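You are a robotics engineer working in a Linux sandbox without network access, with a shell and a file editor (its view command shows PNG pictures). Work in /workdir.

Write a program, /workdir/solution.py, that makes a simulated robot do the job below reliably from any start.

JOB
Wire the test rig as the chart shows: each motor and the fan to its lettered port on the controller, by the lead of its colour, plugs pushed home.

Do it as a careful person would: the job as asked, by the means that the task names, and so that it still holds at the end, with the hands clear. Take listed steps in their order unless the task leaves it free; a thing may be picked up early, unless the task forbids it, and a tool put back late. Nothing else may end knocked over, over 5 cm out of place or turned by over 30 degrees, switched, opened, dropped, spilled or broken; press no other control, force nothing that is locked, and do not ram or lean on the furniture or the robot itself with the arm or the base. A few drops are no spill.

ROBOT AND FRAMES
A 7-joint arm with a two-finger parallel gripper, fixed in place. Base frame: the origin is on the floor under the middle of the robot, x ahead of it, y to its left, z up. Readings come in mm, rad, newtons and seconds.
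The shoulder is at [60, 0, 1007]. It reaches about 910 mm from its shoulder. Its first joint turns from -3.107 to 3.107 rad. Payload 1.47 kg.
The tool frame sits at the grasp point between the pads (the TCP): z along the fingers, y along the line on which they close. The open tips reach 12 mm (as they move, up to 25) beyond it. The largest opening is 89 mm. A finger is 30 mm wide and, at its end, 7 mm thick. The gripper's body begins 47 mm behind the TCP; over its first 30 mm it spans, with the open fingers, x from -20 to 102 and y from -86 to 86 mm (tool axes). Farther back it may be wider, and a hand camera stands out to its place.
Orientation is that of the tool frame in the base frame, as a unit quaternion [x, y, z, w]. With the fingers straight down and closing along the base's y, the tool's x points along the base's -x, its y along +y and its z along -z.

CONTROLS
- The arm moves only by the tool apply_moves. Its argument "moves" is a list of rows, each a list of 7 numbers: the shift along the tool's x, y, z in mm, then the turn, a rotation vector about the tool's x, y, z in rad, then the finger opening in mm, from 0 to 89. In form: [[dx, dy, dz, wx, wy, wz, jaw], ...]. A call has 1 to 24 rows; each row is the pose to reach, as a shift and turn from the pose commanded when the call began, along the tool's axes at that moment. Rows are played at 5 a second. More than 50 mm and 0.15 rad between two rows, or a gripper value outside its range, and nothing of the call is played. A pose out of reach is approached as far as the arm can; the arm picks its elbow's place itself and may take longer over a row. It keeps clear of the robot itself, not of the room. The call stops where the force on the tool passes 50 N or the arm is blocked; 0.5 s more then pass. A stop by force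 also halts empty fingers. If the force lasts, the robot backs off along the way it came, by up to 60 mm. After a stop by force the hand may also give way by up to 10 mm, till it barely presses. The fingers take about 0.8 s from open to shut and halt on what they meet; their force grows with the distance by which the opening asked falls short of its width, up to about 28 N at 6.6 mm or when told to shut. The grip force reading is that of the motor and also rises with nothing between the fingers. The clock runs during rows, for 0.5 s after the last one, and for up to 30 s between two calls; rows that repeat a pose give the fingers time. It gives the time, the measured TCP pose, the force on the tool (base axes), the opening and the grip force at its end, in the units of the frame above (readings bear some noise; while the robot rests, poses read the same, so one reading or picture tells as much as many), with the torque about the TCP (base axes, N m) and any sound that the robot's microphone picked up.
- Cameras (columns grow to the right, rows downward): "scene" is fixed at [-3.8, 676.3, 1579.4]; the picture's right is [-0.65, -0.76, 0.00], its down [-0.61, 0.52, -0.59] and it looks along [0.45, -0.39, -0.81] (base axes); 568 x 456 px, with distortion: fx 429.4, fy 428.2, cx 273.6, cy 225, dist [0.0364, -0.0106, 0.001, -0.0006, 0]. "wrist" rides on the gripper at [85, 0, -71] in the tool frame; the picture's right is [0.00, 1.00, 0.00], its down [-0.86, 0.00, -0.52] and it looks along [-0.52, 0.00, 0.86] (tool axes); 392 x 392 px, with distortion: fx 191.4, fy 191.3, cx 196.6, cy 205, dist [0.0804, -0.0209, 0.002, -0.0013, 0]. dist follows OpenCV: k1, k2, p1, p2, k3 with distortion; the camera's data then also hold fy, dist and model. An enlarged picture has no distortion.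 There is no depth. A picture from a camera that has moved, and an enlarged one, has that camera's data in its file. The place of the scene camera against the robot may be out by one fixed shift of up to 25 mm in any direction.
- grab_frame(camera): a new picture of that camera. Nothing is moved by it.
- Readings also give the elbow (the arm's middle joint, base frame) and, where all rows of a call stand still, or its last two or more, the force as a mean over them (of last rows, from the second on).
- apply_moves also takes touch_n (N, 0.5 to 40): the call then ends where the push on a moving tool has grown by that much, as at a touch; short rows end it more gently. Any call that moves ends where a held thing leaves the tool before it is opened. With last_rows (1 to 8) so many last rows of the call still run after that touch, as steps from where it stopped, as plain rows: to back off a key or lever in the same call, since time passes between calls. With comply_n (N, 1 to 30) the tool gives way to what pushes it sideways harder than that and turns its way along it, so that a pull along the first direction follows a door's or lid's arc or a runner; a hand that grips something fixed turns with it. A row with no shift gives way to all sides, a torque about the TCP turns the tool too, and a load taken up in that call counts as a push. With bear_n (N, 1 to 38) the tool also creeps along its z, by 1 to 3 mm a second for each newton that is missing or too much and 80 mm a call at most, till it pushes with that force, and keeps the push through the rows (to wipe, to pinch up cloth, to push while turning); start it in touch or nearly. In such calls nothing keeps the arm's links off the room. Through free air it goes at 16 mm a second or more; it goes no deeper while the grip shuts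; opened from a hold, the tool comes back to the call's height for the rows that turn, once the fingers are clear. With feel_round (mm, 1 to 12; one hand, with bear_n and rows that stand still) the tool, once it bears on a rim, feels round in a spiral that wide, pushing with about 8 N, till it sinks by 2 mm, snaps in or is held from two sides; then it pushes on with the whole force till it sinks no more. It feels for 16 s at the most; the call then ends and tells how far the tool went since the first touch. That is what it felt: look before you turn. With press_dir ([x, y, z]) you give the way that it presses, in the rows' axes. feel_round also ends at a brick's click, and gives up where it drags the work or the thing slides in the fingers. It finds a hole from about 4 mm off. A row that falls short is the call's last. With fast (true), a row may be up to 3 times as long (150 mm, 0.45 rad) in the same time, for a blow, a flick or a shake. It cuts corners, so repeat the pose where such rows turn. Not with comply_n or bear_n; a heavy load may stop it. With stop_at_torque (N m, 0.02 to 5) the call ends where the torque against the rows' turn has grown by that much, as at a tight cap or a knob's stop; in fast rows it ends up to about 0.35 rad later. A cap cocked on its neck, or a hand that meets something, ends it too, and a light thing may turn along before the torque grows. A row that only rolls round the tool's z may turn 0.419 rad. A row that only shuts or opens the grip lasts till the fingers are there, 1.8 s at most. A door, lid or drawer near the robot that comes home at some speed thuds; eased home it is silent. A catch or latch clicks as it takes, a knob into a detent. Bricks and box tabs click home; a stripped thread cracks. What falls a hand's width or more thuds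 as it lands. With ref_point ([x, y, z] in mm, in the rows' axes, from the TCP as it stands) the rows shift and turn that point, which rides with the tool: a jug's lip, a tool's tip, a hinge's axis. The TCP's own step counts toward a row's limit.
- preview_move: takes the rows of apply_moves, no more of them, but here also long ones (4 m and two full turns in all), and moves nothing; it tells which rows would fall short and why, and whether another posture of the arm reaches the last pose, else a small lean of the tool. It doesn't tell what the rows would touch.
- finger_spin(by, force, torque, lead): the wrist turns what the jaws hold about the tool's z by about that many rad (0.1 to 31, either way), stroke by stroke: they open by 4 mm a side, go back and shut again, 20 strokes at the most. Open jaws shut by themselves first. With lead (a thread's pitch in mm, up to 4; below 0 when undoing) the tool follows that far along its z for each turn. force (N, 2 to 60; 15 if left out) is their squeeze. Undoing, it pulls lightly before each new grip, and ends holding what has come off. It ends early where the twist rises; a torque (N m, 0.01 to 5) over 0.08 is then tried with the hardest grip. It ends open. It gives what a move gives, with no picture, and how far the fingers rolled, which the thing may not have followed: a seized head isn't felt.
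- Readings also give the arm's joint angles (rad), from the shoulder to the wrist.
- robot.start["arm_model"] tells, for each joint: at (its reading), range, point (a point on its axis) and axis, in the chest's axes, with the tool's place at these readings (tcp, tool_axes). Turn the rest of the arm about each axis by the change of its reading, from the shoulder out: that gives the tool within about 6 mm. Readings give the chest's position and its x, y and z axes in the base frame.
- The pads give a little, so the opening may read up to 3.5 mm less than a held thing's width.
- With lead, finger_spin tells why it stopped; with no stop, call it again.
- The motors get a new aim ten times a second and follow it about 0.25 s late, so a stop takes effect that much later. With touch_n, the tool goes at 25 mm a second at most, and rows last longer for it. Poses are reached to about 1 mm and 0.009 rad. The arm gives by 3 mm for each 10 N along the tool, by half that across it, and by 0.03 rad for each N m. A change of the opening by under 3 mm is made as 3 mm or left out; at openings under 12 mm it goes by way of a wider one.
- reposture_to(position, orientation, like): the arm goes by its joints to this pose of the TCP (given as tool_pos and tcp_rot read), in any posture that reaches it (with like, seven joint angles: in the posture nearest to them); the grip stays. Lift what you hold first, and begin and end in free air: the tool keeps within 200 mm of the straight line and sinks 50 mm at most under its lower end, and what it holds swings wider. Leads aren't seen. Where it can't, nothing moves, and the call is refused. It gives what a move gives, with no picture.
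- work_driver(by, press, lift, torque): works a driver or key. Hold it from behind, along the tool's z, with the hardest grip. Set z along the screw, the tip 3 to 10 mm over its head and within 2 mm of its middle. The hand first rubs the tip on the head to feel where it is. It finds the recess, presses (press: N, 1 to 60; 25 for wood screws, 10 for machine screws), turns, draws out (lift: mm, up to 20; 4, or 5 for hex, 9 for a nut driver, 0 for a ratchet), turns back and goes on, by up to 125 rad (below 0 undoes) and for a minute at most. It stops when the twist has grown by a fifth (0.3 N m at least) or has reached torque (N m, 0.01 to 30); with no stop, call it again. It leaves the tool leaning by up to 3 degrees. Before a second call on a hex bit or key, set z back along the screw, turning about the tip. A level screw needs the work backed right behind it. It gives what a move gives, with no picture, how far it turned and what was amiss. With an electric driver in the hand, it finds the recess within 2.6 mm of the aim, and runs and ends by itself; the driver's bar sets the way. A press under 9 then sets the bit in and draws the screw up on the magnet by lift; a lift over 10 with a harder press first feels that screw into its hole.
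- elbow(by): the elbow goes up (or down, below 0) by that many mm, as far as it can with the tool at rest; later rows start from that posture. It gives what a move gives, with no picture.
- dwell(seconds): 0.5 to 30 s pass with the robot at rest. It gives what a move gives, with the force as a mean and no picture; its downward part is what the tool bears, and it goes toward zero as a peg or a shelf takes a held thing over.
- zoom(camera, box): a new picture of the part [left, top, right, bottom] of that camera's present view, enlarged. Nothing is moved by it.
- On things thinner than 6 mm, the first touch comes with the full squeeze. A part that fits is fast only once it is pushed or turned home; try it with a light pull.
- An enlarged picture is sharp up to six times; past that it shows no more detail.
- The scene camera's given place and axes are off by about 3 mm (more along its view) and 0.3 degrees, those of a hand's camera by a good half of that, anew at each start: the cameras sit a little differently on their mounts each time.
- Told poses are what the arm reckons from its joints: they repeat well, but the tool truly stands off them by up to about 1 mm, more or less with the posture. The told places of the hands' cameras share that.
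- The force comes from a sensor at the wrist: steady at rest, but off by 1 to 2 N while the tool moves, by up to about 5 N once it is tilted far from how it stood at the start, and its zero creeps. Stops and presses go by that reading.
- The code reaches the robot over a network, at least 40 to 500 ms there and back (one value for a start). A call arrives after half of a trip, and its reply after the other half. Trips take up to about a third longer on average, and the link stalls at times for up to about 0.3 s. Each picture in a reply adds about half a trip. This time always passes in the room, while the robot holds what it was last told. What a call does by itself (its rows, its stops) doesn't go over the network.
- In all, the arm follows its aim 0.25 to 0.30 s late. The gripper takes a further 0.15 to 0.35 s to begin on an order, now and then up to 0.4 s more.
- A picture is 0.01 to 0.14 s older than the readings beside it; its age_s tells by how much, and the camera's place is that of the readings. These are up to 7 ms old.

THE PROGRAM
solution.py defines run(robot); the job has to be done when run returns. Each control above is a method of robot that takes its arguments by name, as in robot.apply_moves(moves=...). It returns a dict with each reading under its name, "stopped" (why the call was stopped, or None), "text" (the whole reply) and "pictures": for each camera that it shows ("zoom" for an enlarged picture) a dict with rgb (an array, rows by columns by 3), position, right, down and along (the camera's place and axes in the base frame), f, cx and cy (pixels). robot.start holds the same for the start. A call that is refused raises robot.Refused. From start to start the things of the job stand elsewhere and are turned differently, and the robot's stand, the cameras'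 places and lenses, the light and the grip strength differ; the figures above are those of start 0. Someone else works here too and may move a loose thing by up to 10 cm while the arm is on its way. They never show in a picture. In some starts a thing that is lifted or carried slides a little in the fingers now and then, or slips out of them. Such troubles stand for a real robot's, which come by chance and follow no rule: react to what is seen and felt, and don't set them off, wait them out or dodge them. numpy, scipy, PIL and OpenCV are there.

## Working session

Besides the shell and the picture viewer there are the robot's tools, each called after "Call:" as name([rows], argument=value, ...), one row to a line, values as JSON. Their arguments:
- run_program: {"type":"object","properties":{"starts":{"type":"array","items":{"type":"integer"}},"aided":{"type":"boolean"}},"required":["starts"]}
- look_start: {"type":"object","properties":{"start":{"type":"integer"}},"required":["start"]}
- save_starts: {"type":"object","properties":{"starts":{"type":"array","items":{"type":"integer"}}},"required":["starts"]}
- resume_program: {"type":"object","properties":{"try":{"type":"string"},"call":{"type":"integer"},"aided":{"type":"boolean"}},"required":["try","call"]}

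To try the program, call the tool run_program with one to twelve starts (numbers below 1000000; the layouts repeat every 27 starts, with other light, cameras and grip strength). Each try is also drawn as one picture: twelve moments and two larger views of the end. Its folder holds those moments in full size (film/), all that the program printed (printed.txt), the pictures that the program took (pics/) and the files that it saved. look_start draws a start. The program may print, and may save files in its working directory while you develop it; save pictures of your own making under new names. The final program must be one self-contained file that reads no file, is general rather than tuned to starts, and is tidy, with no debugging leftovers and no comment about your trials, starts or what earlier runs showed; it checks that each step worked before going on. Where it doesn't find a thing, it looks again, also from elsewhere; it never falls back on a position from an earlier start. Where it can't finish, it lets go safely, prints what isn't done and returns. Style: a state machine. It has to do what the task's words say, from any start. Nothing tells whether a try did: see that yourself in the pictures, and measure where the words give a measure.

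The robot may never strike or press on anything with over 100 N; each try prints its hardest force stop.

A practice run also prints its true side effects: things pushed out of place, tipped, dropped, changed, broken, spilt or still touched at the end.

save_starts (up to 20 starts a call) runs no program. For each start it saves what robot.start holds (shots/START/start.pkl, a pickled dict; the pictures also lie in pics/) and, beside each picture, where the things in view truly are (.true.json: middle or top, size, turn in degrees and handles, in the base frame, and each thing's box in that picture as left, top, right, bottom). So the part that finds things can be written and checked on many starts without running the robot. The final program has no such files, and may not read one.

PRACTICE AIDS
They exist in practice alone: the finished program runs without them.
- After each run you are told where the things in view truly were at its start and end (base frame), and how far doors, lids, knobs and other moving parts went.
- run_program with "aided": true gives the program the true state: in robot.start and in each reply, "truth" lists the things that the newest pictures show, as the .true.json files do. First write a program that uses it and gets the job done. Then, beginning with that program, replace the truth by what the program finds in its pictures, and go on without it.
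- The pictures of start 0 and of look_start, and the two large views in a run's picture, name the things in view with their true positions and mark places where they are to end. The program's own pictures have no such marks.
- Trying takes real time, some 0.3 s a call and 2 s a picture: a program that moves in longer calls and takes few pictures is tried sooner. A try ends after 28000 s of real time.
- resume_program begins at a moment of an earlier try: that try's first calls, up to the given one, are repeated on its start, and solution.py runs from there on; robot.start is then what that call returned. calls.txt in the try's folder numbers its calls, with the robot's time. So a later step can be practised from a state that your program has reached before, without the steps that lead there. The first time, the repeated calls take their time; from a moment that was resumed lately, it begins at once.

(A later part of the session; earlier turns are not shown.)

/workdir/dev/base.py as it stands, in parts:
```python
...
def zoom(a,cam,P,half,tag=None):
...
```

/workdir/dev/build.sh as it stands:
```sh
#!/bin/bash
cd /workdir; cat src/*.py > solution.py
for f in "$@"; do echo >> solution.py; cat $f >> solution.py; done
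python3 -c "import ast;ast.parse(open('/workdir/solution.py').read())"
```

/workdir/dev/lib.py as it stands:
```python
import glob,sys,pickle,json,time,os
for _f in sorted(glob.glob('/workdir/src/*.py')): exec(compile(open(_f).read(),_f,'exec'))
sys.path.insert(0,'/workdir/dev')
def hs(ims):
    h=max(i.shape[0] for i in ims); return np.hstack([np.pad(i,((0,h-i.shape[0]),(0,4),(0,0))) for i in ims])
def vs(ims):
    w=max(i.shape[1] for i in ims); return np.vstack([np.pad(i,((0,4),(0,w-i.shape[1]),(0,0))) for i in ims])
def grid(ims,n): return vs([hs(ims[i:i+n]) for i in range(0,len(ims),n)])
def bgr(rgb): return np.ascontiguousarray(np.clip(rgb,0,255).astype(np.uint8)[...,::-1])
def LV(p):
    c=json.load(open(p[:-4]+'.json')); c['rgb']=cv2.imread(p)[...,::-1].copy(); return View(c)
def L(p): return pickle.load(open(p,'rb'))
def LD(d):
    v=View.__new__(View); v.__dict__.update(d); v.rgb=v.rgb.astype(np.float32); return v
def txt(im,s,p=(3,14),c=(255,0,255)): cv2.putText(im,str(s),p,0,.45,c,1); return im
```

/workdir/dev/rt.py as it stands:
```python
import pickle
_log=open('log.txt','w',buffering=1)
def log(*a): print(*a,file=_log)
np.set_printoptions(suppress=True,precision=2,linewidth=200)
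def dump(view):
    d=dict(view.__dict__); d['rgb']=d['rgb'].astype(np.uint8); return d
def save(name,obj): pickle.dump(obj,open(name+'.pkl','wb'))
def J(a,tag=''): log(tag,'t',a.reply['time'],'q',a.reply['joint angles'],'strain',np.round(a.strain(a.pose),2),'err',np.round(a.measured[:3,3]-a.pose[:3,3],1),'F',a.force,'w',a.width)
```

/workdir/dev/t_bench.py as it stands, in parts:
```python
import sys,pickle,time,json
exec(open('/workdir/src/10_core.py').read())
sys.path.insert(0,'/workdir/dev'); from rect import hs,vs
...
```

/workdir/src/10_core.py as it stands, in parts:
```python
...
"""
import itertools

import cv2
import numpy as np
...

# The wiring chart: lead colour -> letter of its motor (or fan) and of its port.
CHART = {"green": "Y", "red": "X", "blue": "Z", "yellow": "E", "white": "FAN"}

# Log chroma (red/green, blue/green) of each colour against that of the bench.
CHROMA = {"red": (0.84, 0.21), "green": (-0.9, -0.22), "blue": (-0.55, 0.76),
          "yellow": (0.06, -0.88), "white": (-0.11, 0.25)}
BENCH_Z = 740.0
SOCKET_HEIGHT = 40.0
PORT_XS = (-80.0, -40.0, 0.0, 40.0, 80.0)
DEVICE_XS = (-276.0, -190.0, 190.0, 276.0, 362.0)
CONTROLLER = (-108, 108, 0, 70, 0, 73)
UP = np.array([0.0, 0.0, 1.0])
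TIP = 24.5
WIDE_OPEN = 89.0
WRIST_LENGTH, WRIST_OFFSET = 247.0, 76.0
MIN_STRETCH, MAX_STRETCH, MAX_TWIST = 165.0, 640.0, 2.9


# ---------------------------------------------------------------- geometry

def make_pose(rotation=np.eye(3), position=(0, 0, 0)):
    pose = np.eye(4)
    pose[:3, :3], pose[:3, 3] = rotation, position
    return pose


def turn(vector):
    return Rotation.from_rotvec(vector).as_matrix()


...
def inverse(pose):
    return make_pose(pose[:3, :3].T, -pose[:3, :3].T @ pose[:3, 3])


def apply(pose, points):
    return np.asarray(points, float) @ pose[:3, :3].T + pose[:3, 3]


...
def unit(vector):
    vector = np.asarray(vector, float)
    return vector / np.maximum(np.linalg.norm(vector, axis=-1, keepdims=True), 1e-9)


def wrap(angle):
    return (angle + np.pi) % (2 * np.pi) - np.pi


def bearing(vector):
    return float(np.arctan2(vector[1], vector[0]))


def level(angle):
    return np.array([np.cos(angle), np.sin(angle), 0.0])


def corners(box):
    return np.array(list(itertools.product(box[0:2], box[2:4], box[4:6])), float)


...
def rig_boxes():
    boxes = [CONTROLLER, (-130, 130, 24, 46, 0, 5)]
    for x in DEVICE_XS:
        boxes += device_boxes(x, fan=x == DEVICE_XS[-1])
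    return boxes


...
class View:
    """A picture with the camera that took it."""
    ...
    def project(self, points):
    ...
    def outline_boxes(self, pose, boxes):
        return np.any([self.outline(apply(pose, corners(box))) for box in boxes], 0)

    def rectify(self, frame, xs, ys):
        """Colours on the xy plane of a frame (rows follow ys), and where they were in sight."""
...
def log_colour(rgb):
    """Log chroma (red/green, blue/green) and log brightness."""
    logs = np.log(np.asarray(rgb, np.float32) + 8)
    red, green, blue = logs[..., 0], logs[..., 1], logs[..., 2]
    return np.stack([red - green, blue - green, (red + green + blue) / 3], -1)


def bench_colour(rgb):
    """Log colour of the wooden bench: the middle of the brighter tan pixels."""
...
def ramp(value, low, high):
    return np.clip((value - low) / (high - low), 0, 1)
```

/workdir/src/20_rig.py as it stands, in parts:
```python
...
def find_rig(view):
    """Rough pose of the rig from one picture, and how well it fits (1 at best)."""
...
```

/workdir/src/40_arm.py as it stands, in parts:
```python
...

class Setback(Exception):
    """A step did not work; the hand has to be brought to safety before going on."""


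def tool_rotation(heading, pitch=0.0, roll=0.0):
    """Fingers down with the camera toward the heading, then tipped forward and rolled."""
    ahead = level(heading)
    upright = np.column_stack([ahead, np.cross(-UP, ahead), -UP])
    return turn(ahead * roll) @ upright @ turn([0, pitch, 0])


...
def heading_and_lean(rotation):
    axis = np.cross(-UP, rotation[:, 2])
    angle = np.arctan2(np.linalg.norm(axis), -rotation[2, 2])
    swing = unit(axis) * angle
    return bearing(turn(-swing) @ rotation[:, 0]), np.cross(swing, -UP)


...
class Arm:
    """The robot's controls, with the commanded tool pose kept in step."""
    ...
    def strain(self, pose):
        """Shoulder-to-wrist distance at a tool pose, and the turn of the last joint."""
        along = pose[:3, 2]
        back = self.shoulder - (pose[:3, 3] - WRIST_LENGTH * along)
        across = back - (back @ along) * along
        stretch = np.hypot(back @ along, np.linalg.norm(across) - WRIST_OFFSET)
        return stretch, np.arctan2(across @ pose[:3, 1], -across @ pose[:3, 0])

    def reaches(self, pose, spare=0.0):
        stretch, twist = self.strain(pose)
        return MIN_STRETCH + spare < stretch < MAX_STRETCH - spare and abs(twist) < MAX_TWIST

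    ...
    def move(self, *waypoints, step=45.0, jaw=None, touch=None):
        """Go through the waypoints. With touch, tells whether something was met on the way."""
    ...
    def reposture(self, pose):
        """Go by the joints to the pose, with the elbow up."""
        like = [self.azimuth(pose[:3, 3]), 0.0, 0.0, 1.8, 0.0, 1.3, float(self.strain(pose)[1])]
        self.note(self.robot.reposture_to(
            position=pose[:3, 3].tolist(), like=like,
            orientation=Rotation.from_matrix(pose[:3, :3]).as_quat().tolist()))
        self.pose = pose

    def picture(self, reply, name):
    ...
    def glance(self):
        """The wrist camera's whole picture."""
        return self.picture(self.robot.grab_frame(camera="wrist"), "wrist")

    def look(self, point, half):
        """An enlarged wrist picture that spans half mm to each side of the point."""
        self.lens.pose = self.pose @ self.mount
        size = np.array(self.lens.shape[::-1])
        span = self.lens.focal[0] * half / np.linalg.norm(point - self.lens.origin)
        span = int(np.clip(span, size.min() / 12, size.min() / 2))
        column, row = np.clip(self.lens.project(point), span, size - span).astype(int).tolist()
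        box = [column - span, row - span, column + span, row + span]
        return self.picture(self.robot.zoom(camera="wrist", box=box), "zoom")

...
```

```bash
cd /workdir; python3 - <<'E'
s=open('src/40_arm.py').read()
a=s.index("    def look(self, point, half):")
s=s[:a]+'''    def look(self, points):
        """An enlarged wrist picture that shows all the points."""
        self.lens.pose = self.pose @ self.mount
        size = np.array(self.lens.shape[::-1])
        pixels = self.lens.project(points)
        span = int(np.clip(np.ptp(pixels, axis=0).max() / 2, size.min() / 12 + 1, size.min() / 2))
        middle = (pixels.min(0) + pixels.max(0)) / 2
        column, row = np.clip(middle, span, size - span).astype(int).tolist()
        box = [column - span, row - span, column + span, row + span]
        return self.picture(self.robot.zoom(camera="wrist", box=box), "zoom")

    def viewpoint(self, points, eye):
        """The easiest tool pose that shows the points, past the fingers, from near the eye."""
        mount = self.mount
        azimuth = self.azimuth(eye)
        now = wrap(heading_and_lean(self.pose[:3, :3])[0] - self.azimuth(self.pose[:3, 3]))
        stances = np.radians(list(itertools.product(range(-150, 151, 15), range(-16, 41, 4), range(-12, 13, 12))))
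        effort = abs(stances - (now, 0, 0)) @ (0.1, 0.3, 1.0) + abs(stances[:, 0]) * 0.05
        rotations = [tool_rotation(azimuth + turned, pitch, roll) for turned, pitch, roll in stances[np.argsort(effort)]]
        for pull, rise in ((0, 0), (0, 40), (40, 0), (-40, 0), (40, 40), (80, 0), (-40, 60), (80, 60), (130, 0),
                           (130, 60), (-80, 100), (190, 0), (190, 60), (260, 30)):
            origin = eye - pull * level(azimuth) + rise * UP
            for rotation in rotations:
                right, down, along = ((points - origin) @ rotation @ mount[:3, :3]).T
                pose = make_pose(rotation, origin - rotation @ mount[:3, 3])
                if (np.all((down > -1.02 * along) & (down < 0.12 * along) & (abs(right) < 0.98 * along))
                        and pose[2, 3] > BENCH_Z + SAFE_HEIGHT and self.reaches(pose, 20)):
                    return pose
        raise Setback("no place to look from")

    def visit(self, points, eye):
        """Go to a viewpoint and look at the points."""
        self.move(self.viewpoint(points, eye))
        return self.look(points)
'''
open('src/40_arm.py','w').write(s)
s=open('src/10_core.py').read()
s=s.replace("WIDE_OPEN = 89.0\n","WIDE_OPEN = 89.0\nSAFE_HEIGHT = 130.0\n")
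open('src/10_core.py','w').write(s)
E
cat > dev/e6.py <<'E'
def plan(rig):
    out=[('top',apply(rig,corners((-320,400,-10,80,0,0))),apply(rig,[40,20,500]))]
    for i,(x,y) in enumerate([(-340,-90),(20,-90),(380,-90),(380,180),(20,180),(-340,180)]):
        out.append(('tile%d'%i,apply(rig,corners((x-190,x+190,y-135,y+135,0,0))),apply(rig,[x,y*.6,400])))
    for i,(x0,x1) in enumerate(((-315,-150),(-110,110),(150,400))):
        out.append(('face%d'%i,apply(rig,corners((x0,x1,0,0,-5,80))),apply(rig,[(x0+x1)/2,-130,240])))
    return out
def run(robot):
    a=Arm(robot)
    rig,score=find_rig(View(robot.start['pictures']['scene']))
    out={'rig':rig}
    for name,pts,eye in plan(rig):
        if name=='top': a.reposture(a.viewpoint(pts,eye)); out[name]=dump(a.glance())
        else: out[name]=dump(a.visit(pts,eye))
        J(a,name); save('out',out)
E
cat > dev/t_view.py <<'E'
exec(open('/workdir/dev/lib.py').read()); exec(open('/workdir/dev/e6.py').read())
R=L('dev/rigs.pkl')
class Rb: pass
for i in (0,2,4,6,7,16,17,19,25):
    r=Rb(); r.start=L(f'shots/{i}/start.pkl'); a=Arm(r); t=time.time(); s=''
    for name,pts,eye in plan(R[i]):
        try:
            a.pose=a.viewpoint(pts,eye); o=(a.pose@a.mount)[:3,3]; h,l=heading_and_lean(a.pose[:3,:3])
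            s+=' %s:%d/%d/%d'%(name[0]+name[-1],np.linalg.norm(o-eye),np.degrees(a.strain(a.pose)[1]),np.degrees(np.linalg.norm(l)))
        except Setback: s+=' '+name+':FAIL'
    print(i,s,round(time.time()-t,1))
E
python3 dev/t_view.py
```

```text
0  tp:0/0/4 t0:0/17/8 t1:0/0/8 t2:0/-50/0 t3:39/-33/19 t4:0/-16/15 t5:0/0/19 f0:0/0/31 f1:0/0/31 f2:0/-42/31 0.3
2  tp:0/0/0 t0:0/34/4 t1:0/0/4 t2:0/-33/8 t3:0/-33/15 t4:0/0/15 t5:0/17/19 f0:0/23/31 f1:0/142/16 f2:0/141/8 0.3
4  tp:0/-17/0 t0:0/34/0 t1:0/0/3 t2:0/-33/4 t3:40/-33/19 t4:0/-16/15 t5:0/16/16 f0:0/21/27 f1:0/0/28 f2:0/-40/27 0.3
6  tp:0/-18/0 t0:0/36/0 t1:0/0/8 t2:0/-50/4 t3:0/-33/20 t4:0/-17/15 t5:0/16/15 f0:0/82/31 f1:0/143/7 f2:0/140/8 0.3
7  tp:0/-17/4 t0:0/0/8 t1:0/-36/0 t2:0/-49/8 t3:40/-33/24 t4:0/-33/15 t5:0/0/19 f0:0/-80/24 f1:0/-80/31 f2:0/-72/28 0.3
16  tp:0/-17/3 t0:0/18/4 t1:0/-18/8 t2:0/-49/7 t3:39/-49/19 t4:0/-17/15 t5:0/0/19 f0:0/-81/24 f1:0/-66/31 f2:0/-59/31 0.3
17  tp:0/-18/0 t0:0/36/0 t1:0/0/8 t2:0/-33/7 t3:0/-33/19 t4:0/-17/15 t5:0/0/20 f0:0/-65/28 f1:0/-90/37 f2:0/-58/28 0.3
19  tp:0/-17/0 t0:0/17/8 t1:0/0/7 t2:0/-33/8 t3:40/-17/24 t4:0/-16/15 t5:0/0/20 f0:0/0/31 f1:0/0/31 f2:0/-41/31 0.3
25  tp:0/-17/0 t0:0/17/7 t1:0/0/3 t2:0/-33/4 t3:0/-16/19 t4:0/0/15 t5:0/16/19 f0:0/22/28 f1:0/0/27 f2:0/-41/28 0.3
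```

```bash
cd /workdir; dev/build.sh dev/rt.py dev/e6.py
```

```text
(no output)
```

Call:
run_program(starts=[7,0,25,6], aided=true)

```text
start 7: the program ran to its end; ended at 33 s after 20 calls; force stops 0; side effects: none; picture: runs/011_start7/film.png
truly, at the start (base frame, mm): red lead middle [475.0, -91.0, 742.0]; red plug middle [487.0, 165.0, 746.0], turned -3.0 degrees; red plug middle [463.0, -347.0, 746.0], turned 177.0 degrees; green lead middle [402.0, 8.0, 743.0]; green plug middle [395.0, 187.0, 746.0], turned 2.0 degrees; green plug middle [408.0, -170.0, 746.0], turned -178.0 degrees; blue lead middle [388.0, -334.0, 743.0]; blue plug middle [354.0, -158.0, 746.0], turned 11.0 degrees; blue plug middle [423.0, -510.0, 746.0], turned -169.0 degrees; yellow lead middle [625.0, -199.0, 743.0]; yellow plug middle [627.0, 58.0, 746.0], turned 0.0 degrees; yellow plug middle [623.0, -455.0, 746.0], turned 180.0 degrees; white lead middle [693.0, -172.0, 742.0]; white plug middle [703.0, 110.0, 746.0], turned -2.0 degrees; white plug middle [682.0, -453.0, 746.0], turned 178.0 degrees
truly, at the end (base frame, mm): red lead middle [475.0, -91.0, 742.0]; red plug middle [487.0, 165.0, 746.0], turned -3.0 degrees; red plug middle [463.0, -347.0, 746.0], turned 177.0 degrees; green plug middle [395.0, 187.0, 746.0], turned 2.0 degrees; blue lead middle [388.0, -334.0, 743.0]; blue plug middle [354.0, -158.0, 746.0], turned 11.0 degrees; blue plug middle [423.0, -510.0, 746.0], turned -169.0 degrees; yellow lead middle [625.0, -199.0, 743.0]; yellow plug middle [623.0, -455.0, 746.0], turned 180.0 degrees; white lead middle [693.0, -172.0, 742.0]; white plug middle [682.0, -453.0, 746.0], turned 178.0 degrees

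start 0: the program ran to its end; ended at 29 s after 20 calls; force stops 0; side effects: none; picture: runs/011_start0/film.png
truly, at the start (base frame, mm): red lead middle [351.0, 368.0, 742.0]; red plug middle [162.0, 541.0, 746.0], turned 47.0 degrees; red plug middle [540.0, 194.0, 746.0], turned -133.0 degrees; green lead middle [346.0, 426.0, 743.0]; green plug middle [230.0, 563.0, 746.0], turned 40.0 degrees; green plug middle [461.0, 290.0, 746.0], turned -140.0 degrees; blue lead middle [517.0, 125.0, 743.0]; blue plug middle [388.0, 249.0, 746.0], turned 46.0 degrees; blue plug middle [646.0, 1.0, 746.0], turned -134.0 degrees; yellow lead middle [597.0, 372.0, 743.0]; yellow plug middle [406.0, 542.0, 746.0], turned 48.0 degrees; yellow plug middle [790.0, 202.0, 746.0], turned -130.0 degrees; white lead middle [547.0, 472.0, 742.0]; white plug middle [356.0, 680.0, 746.0], turned 42.0 degrees; white plug middle [737.0, 264.0, 746.0], turned -136.0 degrees
truly, at the end (base frame, mm): red lead middle [351.0, 368.0, 742.0]; red plug middle [162.0, 541.0, 746.0], turned 47.0 degrees; red plug middle [540.0, 194.0, 746.0], turned -133.0 degrees; green lead middle [346.0, 426.0, 743.0]; green plug middle [230.0, 563.0, 746.0], turned 40.0 degrees; green plug middle [461.0, 290.0, 746.0], turned -140.0 degrees; blue lead middle [517.0, 125.0, 743.0]; blue plug middle [388.0, 249.0, 746.0], turned 46.0 degrees; blue plug middle [646.0, 1.0, 746.0], turned -134.0 degrees; yellow lead middle [597.0, 372.0, 743.0]; yellow plug middle [406.0, 542.0, 746.0], turned 48.0 degrees; yellow plug middle [790.0, 202.0, 746.0], turned -130.0 degrees; white lead middle [547.0, 472.0, 742.0]; white plug middle [356.0, 680.0, 746.0], turned 42.0 degrees; white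 plug middle [737.0, 264.0, 746.0], turned -136.0 degrees

start 25: the program ran to its end; ended at 30 s after 20 calls; force stops 0; side effects: none; picture: runs/011_start25/film.png
truly, at the start (base frame, mm): red lead middle [493.0, -62.0, 743.0]; red plug middle [475.0, 194.0, 746.0], turned 2.0 degrees; red plug middle [519.0, -317.0, 750.0], turned -172.0 degrees; green lead middle [529.0, 237.0, 744.0]; green plug middle [595.0, 403.0, 746.0], turned -20.0 degrees; green plug middle [449.0, 78.0, 747.0], turned 151.0 degrees; blue lead middle [525.0, -333.0, 743.0]; blue plug middle [468.0, -163.0, 746.0], turned 18.0 degrees; blue plug middle [579.0, -504.0, 746.0], turned -162.0 degrees; yellow lead middle [768.0, 4.0, 743.0]; yellow plug middle [800.0, 258.0, 746.0], turned -7.0 degrees; yellow plug middle [736.0, -251.0, 746.0], turned 173.0 degrees; white lead middle [827.0, -37.0, 742.0]; white plug middle [872.0, 242.0, 746.0], turned -9.0 degrees; white plug middle [782.0, -315.0, 746.0], turned 171.0 degrees
truly, at the end (base frame, mm): red lead middle [493.0, -62.0, 743.0]; red plug middle [475.0, 194.0, 746.0], turned 2.0 degrees; red plug middle [519.0, -317.0, 750.0], turned -172.0 degrees; green lead middle [529.0, 237.0, 744.0]; green plug middle [595.0, 403.0, 746.0], turned -20.0 degrees; green plug middle [449.0, 78.0, 747.0], turned 151.0 degrees; blue lead middle [525.0, -333.0, 743.0]; blue plug middle [468.0, -163.0, 746.0], turned 18.0 degrees; blue plug middle [579.0, -504.0, 746.0], turned -162.0 degrees; yellow lead middle [768.0, 4.0, 743.0]; yellow plug middle [800.0, 258.0, 746.0], turned -7.0 degrees; yellow plug middle [736.0, -251.0, 746.0], turned 173.0 degrees; white lead middle [827.0, -37.0, 742.0];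 white plug middle [872.0, 242.0, 746.0], turned -9.0 degrees; white plug middle [782.0, -315.0, 746.0], turned 171.0 degrees

start 6: the program ran to its end; ended at 31 s after 20 calls; force stops 0; side effects: none; picture: runs/011_start6/film.png
truly, at the start (base frame, mm): red lead middle [259.0, -318.0, 742.0]; red plug middle [458.0, -159.0, 746.0], turned -58.0 degrees; red plug middle [79.0, -500.0, 746.0], turned 136.0 degrees; green lead middle [349.0, -191.0, 743.0]; green plug middle [490.0, -79.0, 746.0], turned -52.0 degrees; green plug middle [209.0, -302.0, 746.0], turned 128.0 degrees; blue lead middle [72.0, -457.0, 743.0]; blue plug middle [228.0, -369.0, 746.0], turned -63.0 degrees; blue plug middle [-81.0, -549.0, 746.0], turned 120.0 degrees; yellow lead middle [326.0, -517.0, 743.0]; yellow plug middle [479.0, -317.0, 746.0], turned -46.0 degrees; yellow plug middle [185.0, -727.0, 746.0], turned 142.0 degrees; white lead middle [435.0, -393.0, 742.0]; white plug middle [610.0, -171.0, 746.0], turned -37.0 degrees; white plug middle [250.0, -606.0, 746.0], turned 137.0 degrees
truly, at the end (base frame, mm): red lead middle [259.0, -318.0, 742.0]; red plug middle [458.0, -159.0, 746.0], turned -58.0 degrees; red plug middle [79.0, -500.0, 746.0], turned 136.0 degrees; green lead middle [349.0, -191.0, 743.0]; green plug middle [490.0, -79.0, 746.0], turned -52.0 degrees; green plug middle [209.0, -302.0, 746.0], turned 128.0 degrees; blue lead middle [72.0, -457.0, 743.0]; blue plug middle [228.0, -369.0, 746.0], turned -63.0 degrees; blue plug middle [-81.0, -549.0, 746.0], turned 120.0 degrees; yellow lead middle [326.0, -517.0, 743.0]; yellow plug middle [479.0, -317.0, 746.0], turned -46.0 degrees; yellow plug middle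 [185.0, -727.0, 746.0], turned 142.0 degrees; white lead middle [435.0, -393.0, 742.0]; white plug middle [610.0, -171.0, 746.0], turned -37.0 degrees; white plug middle [250.0, -606.0, 746.0], turned 137.0 degrees
```

```bash
cd /workdir; tail -n 3 runs/011_*/log.txt; cat > dev/t.py <<'E'
exec(open('/workdir/dev/lib.py').read())
ims=[]
for s in (7,0,25,6):
    o=L(f'runs/011_start{s}/out.pkl')
    ims+=[bgr(o[k]['rgb']) for k in ('top','tile1','tile4','face1','face2')]
cv2.imwrite('v/a.png',grid(ims,5))
E
python3 dev/t.py
```

```text
==> runs/011_start0/log.txt <==
face0 t 23.6 q [1.105, -0.297, 0.124, 2.908, 0.339, -0.026, -0.251] strain [204.16   0.  ] err [-0.2  0.4  0.3] F [0.3 0.3 0. ] w 88.9
face1 t 26.1 q [0.579, -0.37, 0.084, 2.974, 0.281, -0.023, -0.204] strain [186.4   0. ] err [-0.   0.6  0. ] F [ 0.1 -0.2  0. ] w 88.9
face2 t 29.2 q [1.815, -0.267, -1.826, 2.438, 0.408, 0.199, -1.047] strain [339.14  -0.74] err [-0.8 -0.2  0.3] F [0.4 0.3 0.1] w 88.9

==> runs/011_start25/log.txt <==
face0 t 24.6 q [0.33, -0.223, 0.113, 2.74, -0.578, 0.178, 0.806] strain [248.43   0.38] err [ 0.7 -0.1  0.8] F [0.5 0.7 0.1] w 88.9
face1 t 26.6 q [0.171, -0.422, -0.394, 2.916, -0.593, 0.157, 0.415] strain [196.56  -0.  ] err [ 0.4 -0.5 -0. ] F [ 1.   0.7 -0.2] w 88.9
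face2 t 29.6 q [0.757, -0.422, -1.569, 2.51, -0.328, 0.276, -0.475] strain [320.    -0.72] err [0.2 0.1 0.2] F [0.6 0.9 0. ] w 88.9

==> runs/011_start6/log.txt <==
face0 t 22.5 q [-0.675, -0.623, 0.744, 2.88, -0.241, 0.681, 1.614] strain [215.13   1.44] err [-0.3 -0.7  0.1] F [ 0.5  0.6 -0.4] w 88.7
face1 t 27.9 q [-1.239, -0.283, 0.227, 2.494, 0.201, 0.82, 2.354] strain [326.94   2.51] err [ 0.3 -0.3  0.5] F [ 0.   0.  -0.3] w 88.7
face2 t 30.4 q [-1.506, 0.276, -0.103, 1.859, 0.152, 0.908, 2.356] strain [484.62   2.46] err [-0.3 -0.4 -0.4] F [ 0.4 -0.2  0.2] w 88.7

==> runs/011_start7/log.txt <==
face0 t 25.9 q [0.127, -0.644, -0.44, 2.894, 0.222, 0.789, -1.576] strain [212.48  -1.41] err [-0.4 -0.2  0.3] F [ 1.6 -0.4 -0.2] w 88.8
face1 t 29.4 q [-0.222, -0.585, -0.693, 2.913, 0.298, 0.454, -1.354] strain [203.59  -1.14] err [ 0.1 -0.6 -0.2] F [ 1.4 -0.1 -1. ] w 88.8
face2 t 32.4 q [-0.108, 0.403, -1.136, 2.175, 1.243, 0.866, -1.845] strain [385.81  -1.03] err [ 0.3  0.1 -0. ] F [ 0.8  0.4 -0.7] w 88.8
```

View /workdir/v/a.png

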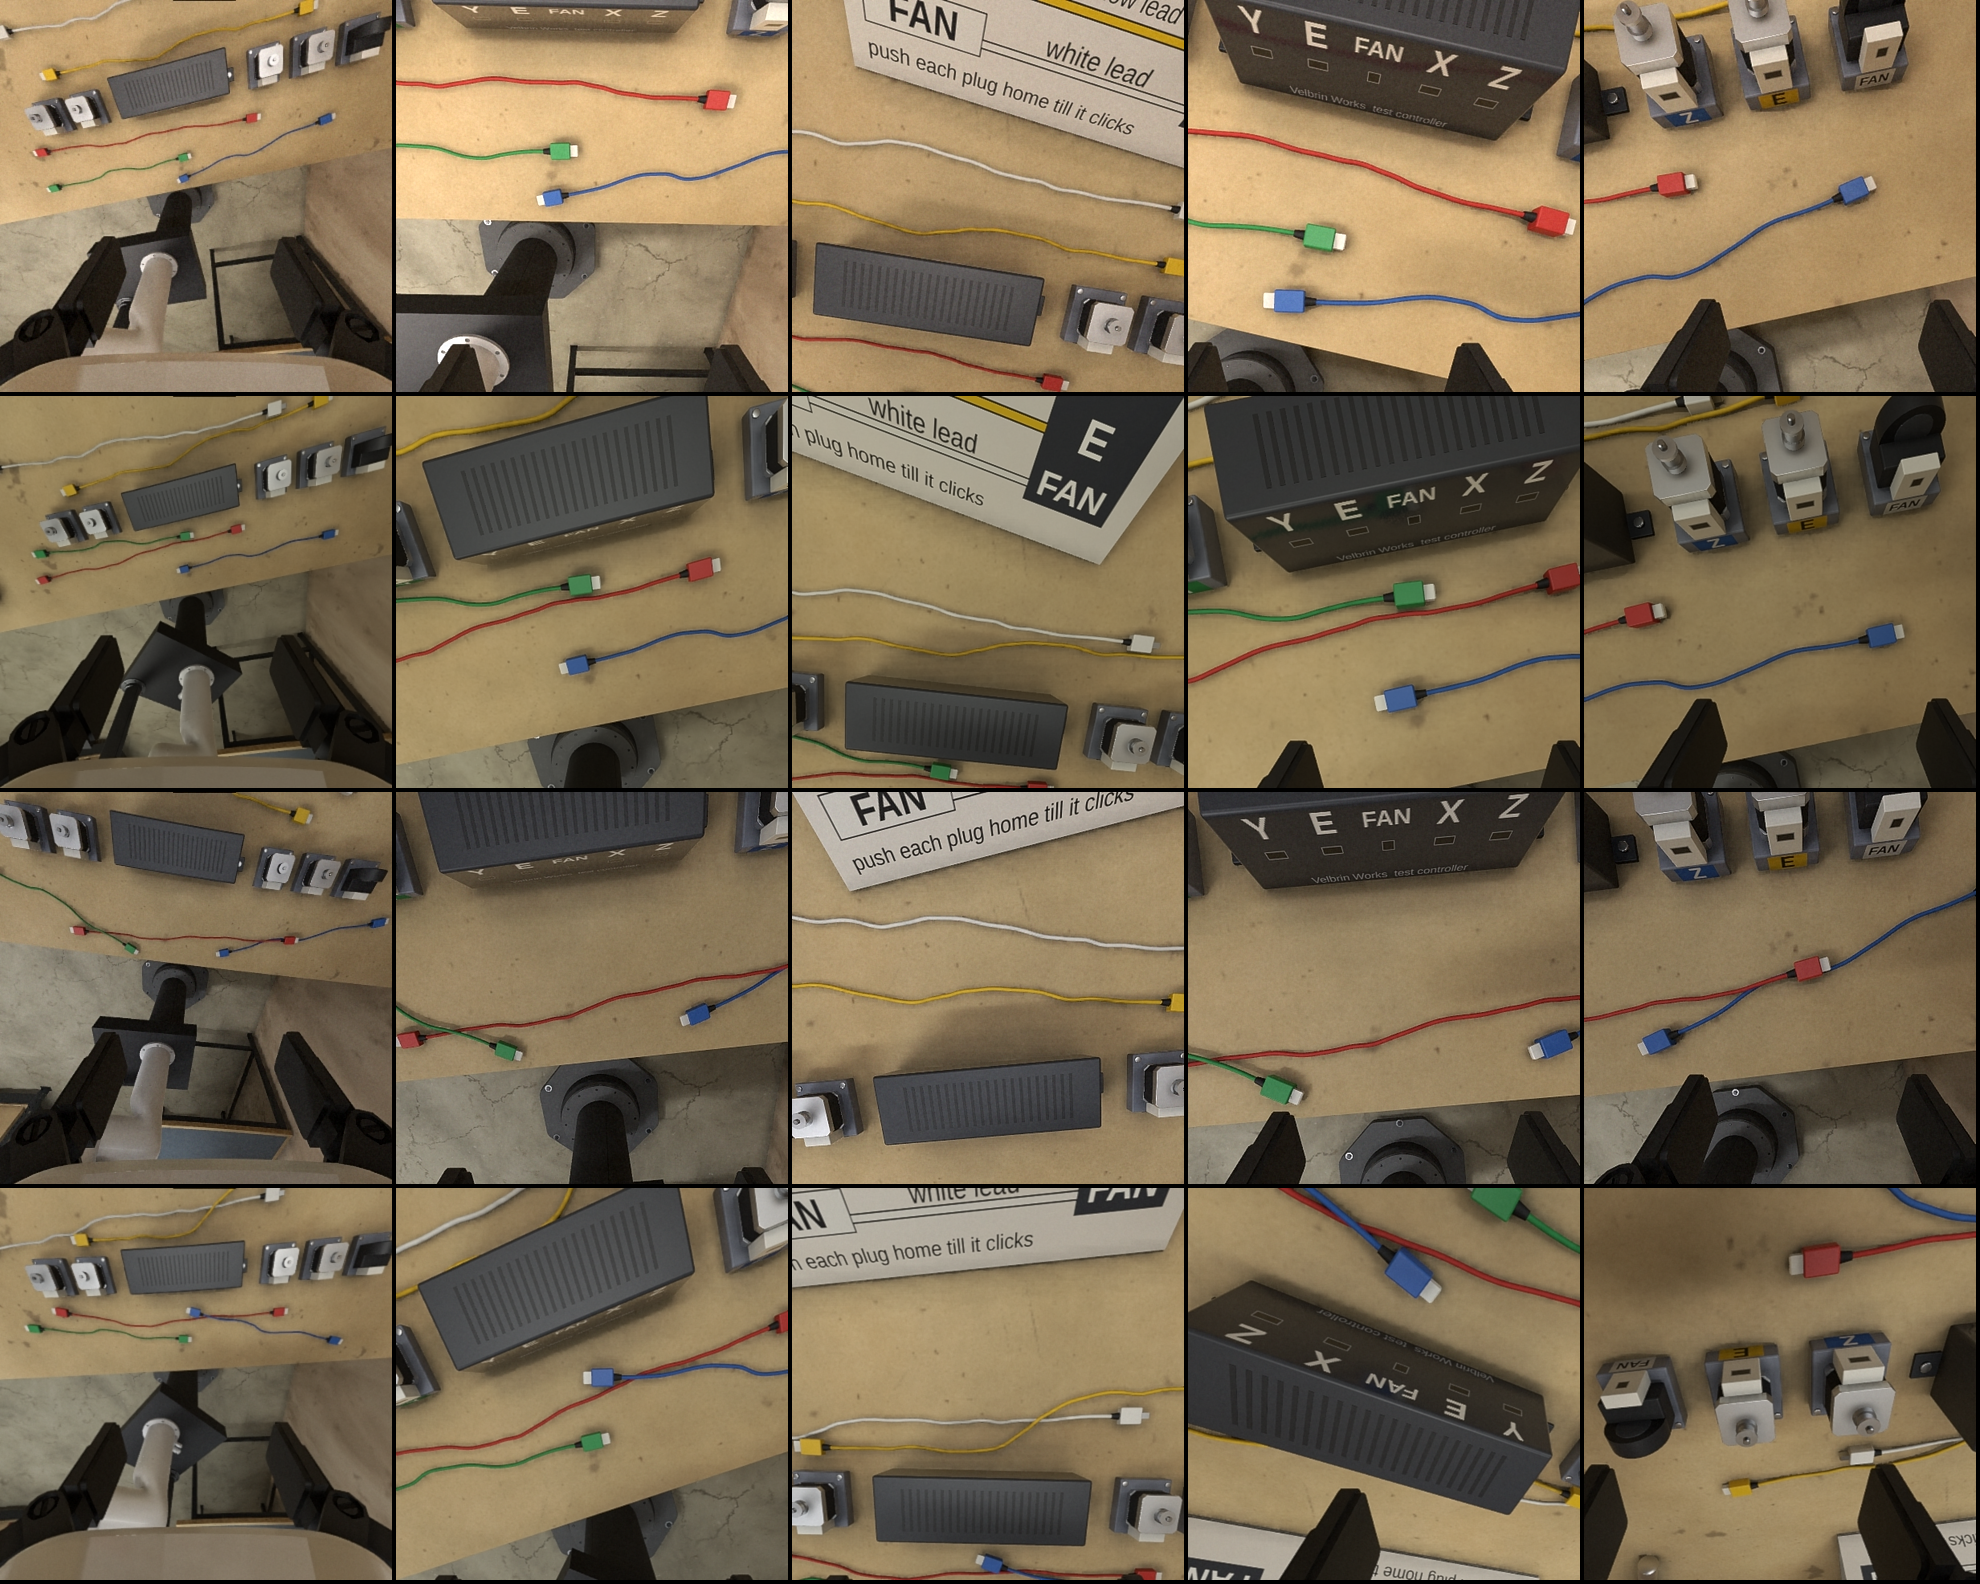

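```bash
cd /workdir; cat > src/20_rig.py <<'E'


# ---------------------------------------------------------------- the rig

@dataclass
class Socket:
    """A socket on the controller or on a device; place is the middle of its mouth."""
    place: np.ndarray
    square: bool
    on_controller: bool
    colour: str = ""
    filled: bool = False


def rig_pose(x, y, heading, z=BENCH_Z):
    """Pose of a rig whose sockets are entered along the heading."""
    return make_pose(turn(UP * (heading - np.pi / 2)), (x, y, z))


def face_frame(rig, point):
    """Axes at a point of the rig's front: x to the right, y up."""
    return make_pose(np.column_stack([rig[:3, 0], UP, -rig[:3, 1]]), point)


def find_rig(view):
    """Rough pose of the rig from one picture, and how well it fits (1 at best)."""
    colour = log_colour(cv2.GaussianBlur(view.rgb, (0, 0), 0.7)) - bench_colour(view.rgb)
    dark = ramp(colour[..., 2], -0.35, -0.65) * ramp(colour[..., 1], 0.0, 0.12) * ~view.hidden
    foreign = np.maximum(ramp(colour[..., 1], 0.08, 0.18), ramp(colour[..., 2], -0.55, -0.9)) * ~view.hidden
    devices = rig_boxes()[2:]

    def misfit(guess):
        pose = rig_pose(guess[0], guess[1], guess[2] / 200)
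        box = view.outline_boxes(pose, [CONTROLLER])
        rest = view.outline_boxes(pose, devices) & ~box
        rim = view.outline_boxes(pose, [(-320, 406, -14, 84, 0, 60), (-122, 122, -14, 84, 0, 76)])
        rim &= ~(box | rest)
        parts = (dark[box & ~view.hidden], foreign[rest & ~view.hidden], 1 - foreign[rim & ~view.hidden])
        if min(len(part) for part in parts) < 150:
            return 0.0
        return -np.prod([part.mean() for part in parts]) ** (1 / 3)

    step = 5.0
    xs, ys = np.arange(-500, 1100, step), np.arange(-1000, 1000, step)
    grid = np.stack([*np.meshgrid(xs, ys), np.full((len(ys), len(xs)), BENCH_Z + 62)], -1)
    pixels = view.project(grid).astype(np.float32)
    top_dark, top_foreign = (cv2.remap(layer.astype(np.float32), pixels, None, cv2.INTER_LINEAR)
                             for layer in (dark, foreign))
    offsets = np.stack([*np.meshgrid(*[np.arange(-80, 81) * step] * 2), np.zeros((161, 161))], -1)
    guesses = []
    for heading in np.radians(np.arange(-120, 121, 4)):
        x, y, _ = np.moveaxis(apply(inverse(rig_pose(0, 0, heading, 0)), offsets), -1, 0)
        row = abs(y - 35) < 25
        masks = (row & (abs(x) < 100), row & (abs(x[..., None] - DEVICE_XS).min(-1) < 20),
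                 (abs(abs(y - 35) - 100) < 15) & (abs(x - 40) < 330))
        box, rest, rim = (cv2.filter2D(layer, -1, (mask / mask.sum()).astype(np.float32))
                          for layer, mask in zip((top_dark, top_foreign, top_foreign), masks))
        ahead = grid[..., :2] @ level(heading)[:2]
        score = box * rest * (1 - rim) * ((ahead > 340) & (np.linalg.norm(grid[..., :2], axis=-1) < 850))
        best = np.unravel_index(np.argmax(score), score.shape)
        guesses.append((score[best], xs[best[1]], ys[best[0]], heading * 200))
    fits = []
    for _, *guess in sorted(guesses, reverse=True)[:4]:
        simplex = np.array(guess) + np.vstack([np.zeros(3), np.eye(3) * 15])
        fits.append(optimize.minimize(misfit, guess, method="Nelder-Mead", options={
            "initial_simplex": simplex, "xatol": 0.5, "fatol": 1e-3, "maxfev": 120}))
    fit = min(fits, key=lambda result: result.fun)
    return rig_pose(fit.x[0], fit.x[1], fit.x[2] / 200), -fit.fun


def match_socket(view, rig, socket, search):
    """Where a socket's mouth shows on the plane of the rig's front, and how well it matches."""
    step = 0.2
    half = np.array([4.6, 4.6] if socket.square else [7.5, 3.9])
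    frame = face_frame(rig, socket.place)
    model_xs, model_ys = (np.arange(-count, count + 1) * step for count in ((half + 2.5) / step).astype(int))
    xs, ys = (np.arange(-count, count + 1) * step for count in ((half + 2.5 + search) / step).astype(int))
    colours, seen = view.rectify(frame, xs, ys)
    shade = np.sqrt(colours.mean(-1))
    shade[~seen] = np.median(shade)
    beyond = np.maximum(abs(model_xs) - half[0], abs(model_ys[:, None]) - half[1])
    tones = (0.0, 1.0, 0.25) if socket.on_controller else (0.0, 0.6, 1.0)
    model = np.select([beyond < -0.85, beyond < 0], tones[:2], tones[2]).astype(np.float32)
    scales = np.linalg.norm(view.project(apply(frame, np.eye(3)[:2])) - view.project(socket.place), axis=1)
    blur = 0.7 / scales / step
    model = cv2.GaussianBlur(model, (0, 0), blur[0], sigmaY=blur[1], borderType=cv2.BORDER_REPLICATE)
    scores = cv2.matchTemplate(shade, model, cv2.TM_CCOEFF_NORMED)
    peak = np.array(np.unravel_index(np.argmax(scores), scores.shape))
    weights = np.maximum(scores - scores.max() + 0.05, 0)
    weights[np.linalg.norm(np.indices(scores.shape) - peak[:, None, None], axis=0) > 1.5 / step] = 0
    row, column = (ndimage.center_of_mass(weights) - (np.array(scores.shape) - 1) / 2) * step
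    return apply(frame, [column, row, 0]), float(scores.max())


def read_sign(view, rig, socket):
    """Shape of the lettering that names a socket, and the log colour that it is printed on."""
    span, heights = (18, (9, 30)) if socket.on_controller else (13.5, (-37, -23))
    colours, _ = view.rectify(face_frame(rig, socket.place),
                              np.arange(-span, span, 0.25), np.arange(*heights, 0.25))
    logs = log_colour(colours)
    ground = np.median(logs.reshape(-1, 3), 0)
    ink = cv2.GaussianBlur(abs(colours.mean(-1) - np.median(colours.mean(-1))), (0, 0), 1.0)
    ink = ramp(ink / np.percentile(ink, 96), 0.35, 0.65)
    middle = np.array(ndimage.center_of_mass(ink))
    spread = np.sqrt((ink * (np.indices(ink.shape) - middle[:, None, None]) ** 2).sum((1, 2)) / ink.sum())
    samples = np.array(np.meshgrid(*[np.linspace(-2.2, 2.2, 28)] * 2, indexing="ij"))
    shape = ndimage.map_coordinates(ink, middle[:, None, None] + samples * spread[:, None, None], order=1)
    shape = ndimage.gaussian_filter(shape, 1.0)
    return unit((shape - shape.mean()).ravel()), ground


def read_rig(rig, views):
    """The rig's true pose and its sockets, each with the colour of the lead that belongs in it."""
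    sockets, sources = [], []
    for x in DEVICE_XS + PORT_XS:
        place = apply(rig, [x, 0, SOCKET_HEIGHT])
        view = min(views, key=lambda candidate: abs((candidate.origin - place) @ rig[:3, 0]))
        kinds = [Socket(place, square, x in PORT_XS) for square in (False, True)]
        (spot, score), socket = max(((match_socket(view, rig, kind, (12, 16)), kind) for kind in kinds),
                                    key=lambda pair: pair[0][1])
        if score < 0.55:
            raise Setback("a socket was not seen")
        ray = spot - view.origin
        socket.place = spot + ray * (BENCH_Z + SOCKET_HEIGHT - spot[2]) / ray[2]
        sockets.append(socket)
        sources.append(view)
    places = apply(inverse(rig), [socket.place for socket in sockets])
    slope, offset = np.polyfit(places[:, 0], places[:, 1], 1)
    middle = places[5:, 0].mean()
    if abs(places[:, 1] - slope * places[:, 0] - offset).max() > 5 or np.ptp(places[5:, 0] - PORT_XS) > 4:
        raise Setback("the sockets are not in a row")
    rig = rig @ make_pose(turn(UP * np.arctan(slope)), (middle, offset + slope * middle, 0))
    shapes, grounds = map(np.array, zip(*(read_sign(view, rig, socket) for view, socket in zip(sources, sockets))))
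    likeness = shapes[:5] @ shapes[5:].T
    ports = optimize.linear_sum_assignment(-likeness)[1]
    hues = grounds[:5, :2] - [bench_colour(view.rgb)[:2] for view in sources[:5]]
    colours = optimize.linear_sum_assignment(((hues[:, None] - list(CHROMA.values())) ** 2).sum(-1))[1]
    for device, (port, colour) in enumerate(zip(ports, colours)):
        if likeness[device, port] < 0.4 or sockets[device].square != sockets[5 + port].square:
            raise Setback("the lettering was not read")
        sockets[device].colour = sockets[5 + port].colour = list(CHROMA)[colour]
    return rig, sockets
E
python3 - <<'E'
s=open('/workdir/src/10_core.py').read()
s=s.replace("import itertools\n","import itertools\nfrom dataclasses import dataclass\n")
s=s.replace('''# The wiring chart: lead colour -> letter of its motor (or fan) and of its port.
CHART = {"green": "Y", "red": "X", "blue": "Z", "yellow": "E", "white": "FAN"}

''','')
s=s.replace('''

# ---------------------------------------------------------------- geometry
''','''

class Setback(Exception):
    """A step did not work; the hand has to be brought to safety before going on."""


# ---------------------------------------------------------------- geometry
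''')
open('/workdir/src/10_core.py','w').write(s)
s=open('/workdir/src/40_arm.py').read()
s=s.replace('''class Setback(Exception):
    """A step did not work; the hand has to be brought to safety before going on."""


''','')
open('/workdir/src/40_arm.py','w').write(s)
E
cat > dev/t.py <<'E'
exec(open('/workdir/dev/lib.py').read())
np.set_printoptions(suppress=True,precision=2,linewidth=200)
ims=[]
for s in (7,0,25,6):
    o=L(f'runs/011_start{s}/out.pkl')
    r,sc=find_rig(LD(o['top'])); print(s,r[:2,3],np.degrees(bearing(r[:3,1])),sc)
    views=[LD(o['face%d'%i]) for i in range(3)]
    rig,so=read_rig(r,views); print(rig[:2,3],np.degrees(bearing(rig[:3,1])))
    print([(k.colour,int(k.square),*np.round(apply(inverse(rig),k.place)[:2],1).tolist()) for k in so])
    row=[];sh=[];scs=[]
    for k in so:
        v=min(views,key=lambda c:abs((c.origin-k.place)@rig[:3,0]))
        row.append(bgr(v.rectify(face_frame(rig,k.place),np.arange(-20,20,.25),np.arange(35,-45,-.25))[0])); sh.append(read_sign(v,rig,k)[0]); scs.append(match_socket(v,rig,k,(3,3))[1])
    sh=np.array(sh); print(sh[:5]@sh[5:].T); print(np.array(scs))
    ims.append(hs(row))
cv2.imwrite('v/a.png',vs(ims))
for i in (11,2,25):
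    r,sc=find_rig(View(L(f'shots/{i}/start.pkl')['pictures']['scene'])); print(i,r[:2,3],np.degrees(bearing(r[:3,1])),sc)
E
python3 dev/t.py
```

```text
7 [ 510.34 -461.21] -3.4604977133695733 0.6236982941627502Traceback (most recent call last):
  File "/workdir/dev/t.py", line 8, in <module>
    rig,so=read_rig(r,views); print(rig[:2,3],np.degrees(bearing(rig[:3,1])))
           ~~~~~~~~^^^^^^^^^
  File "/workdir/src/20_rig.py", line 122, in read_rig
    raise Setback("a socket was not seen")
Setback: a socket was not seen
```

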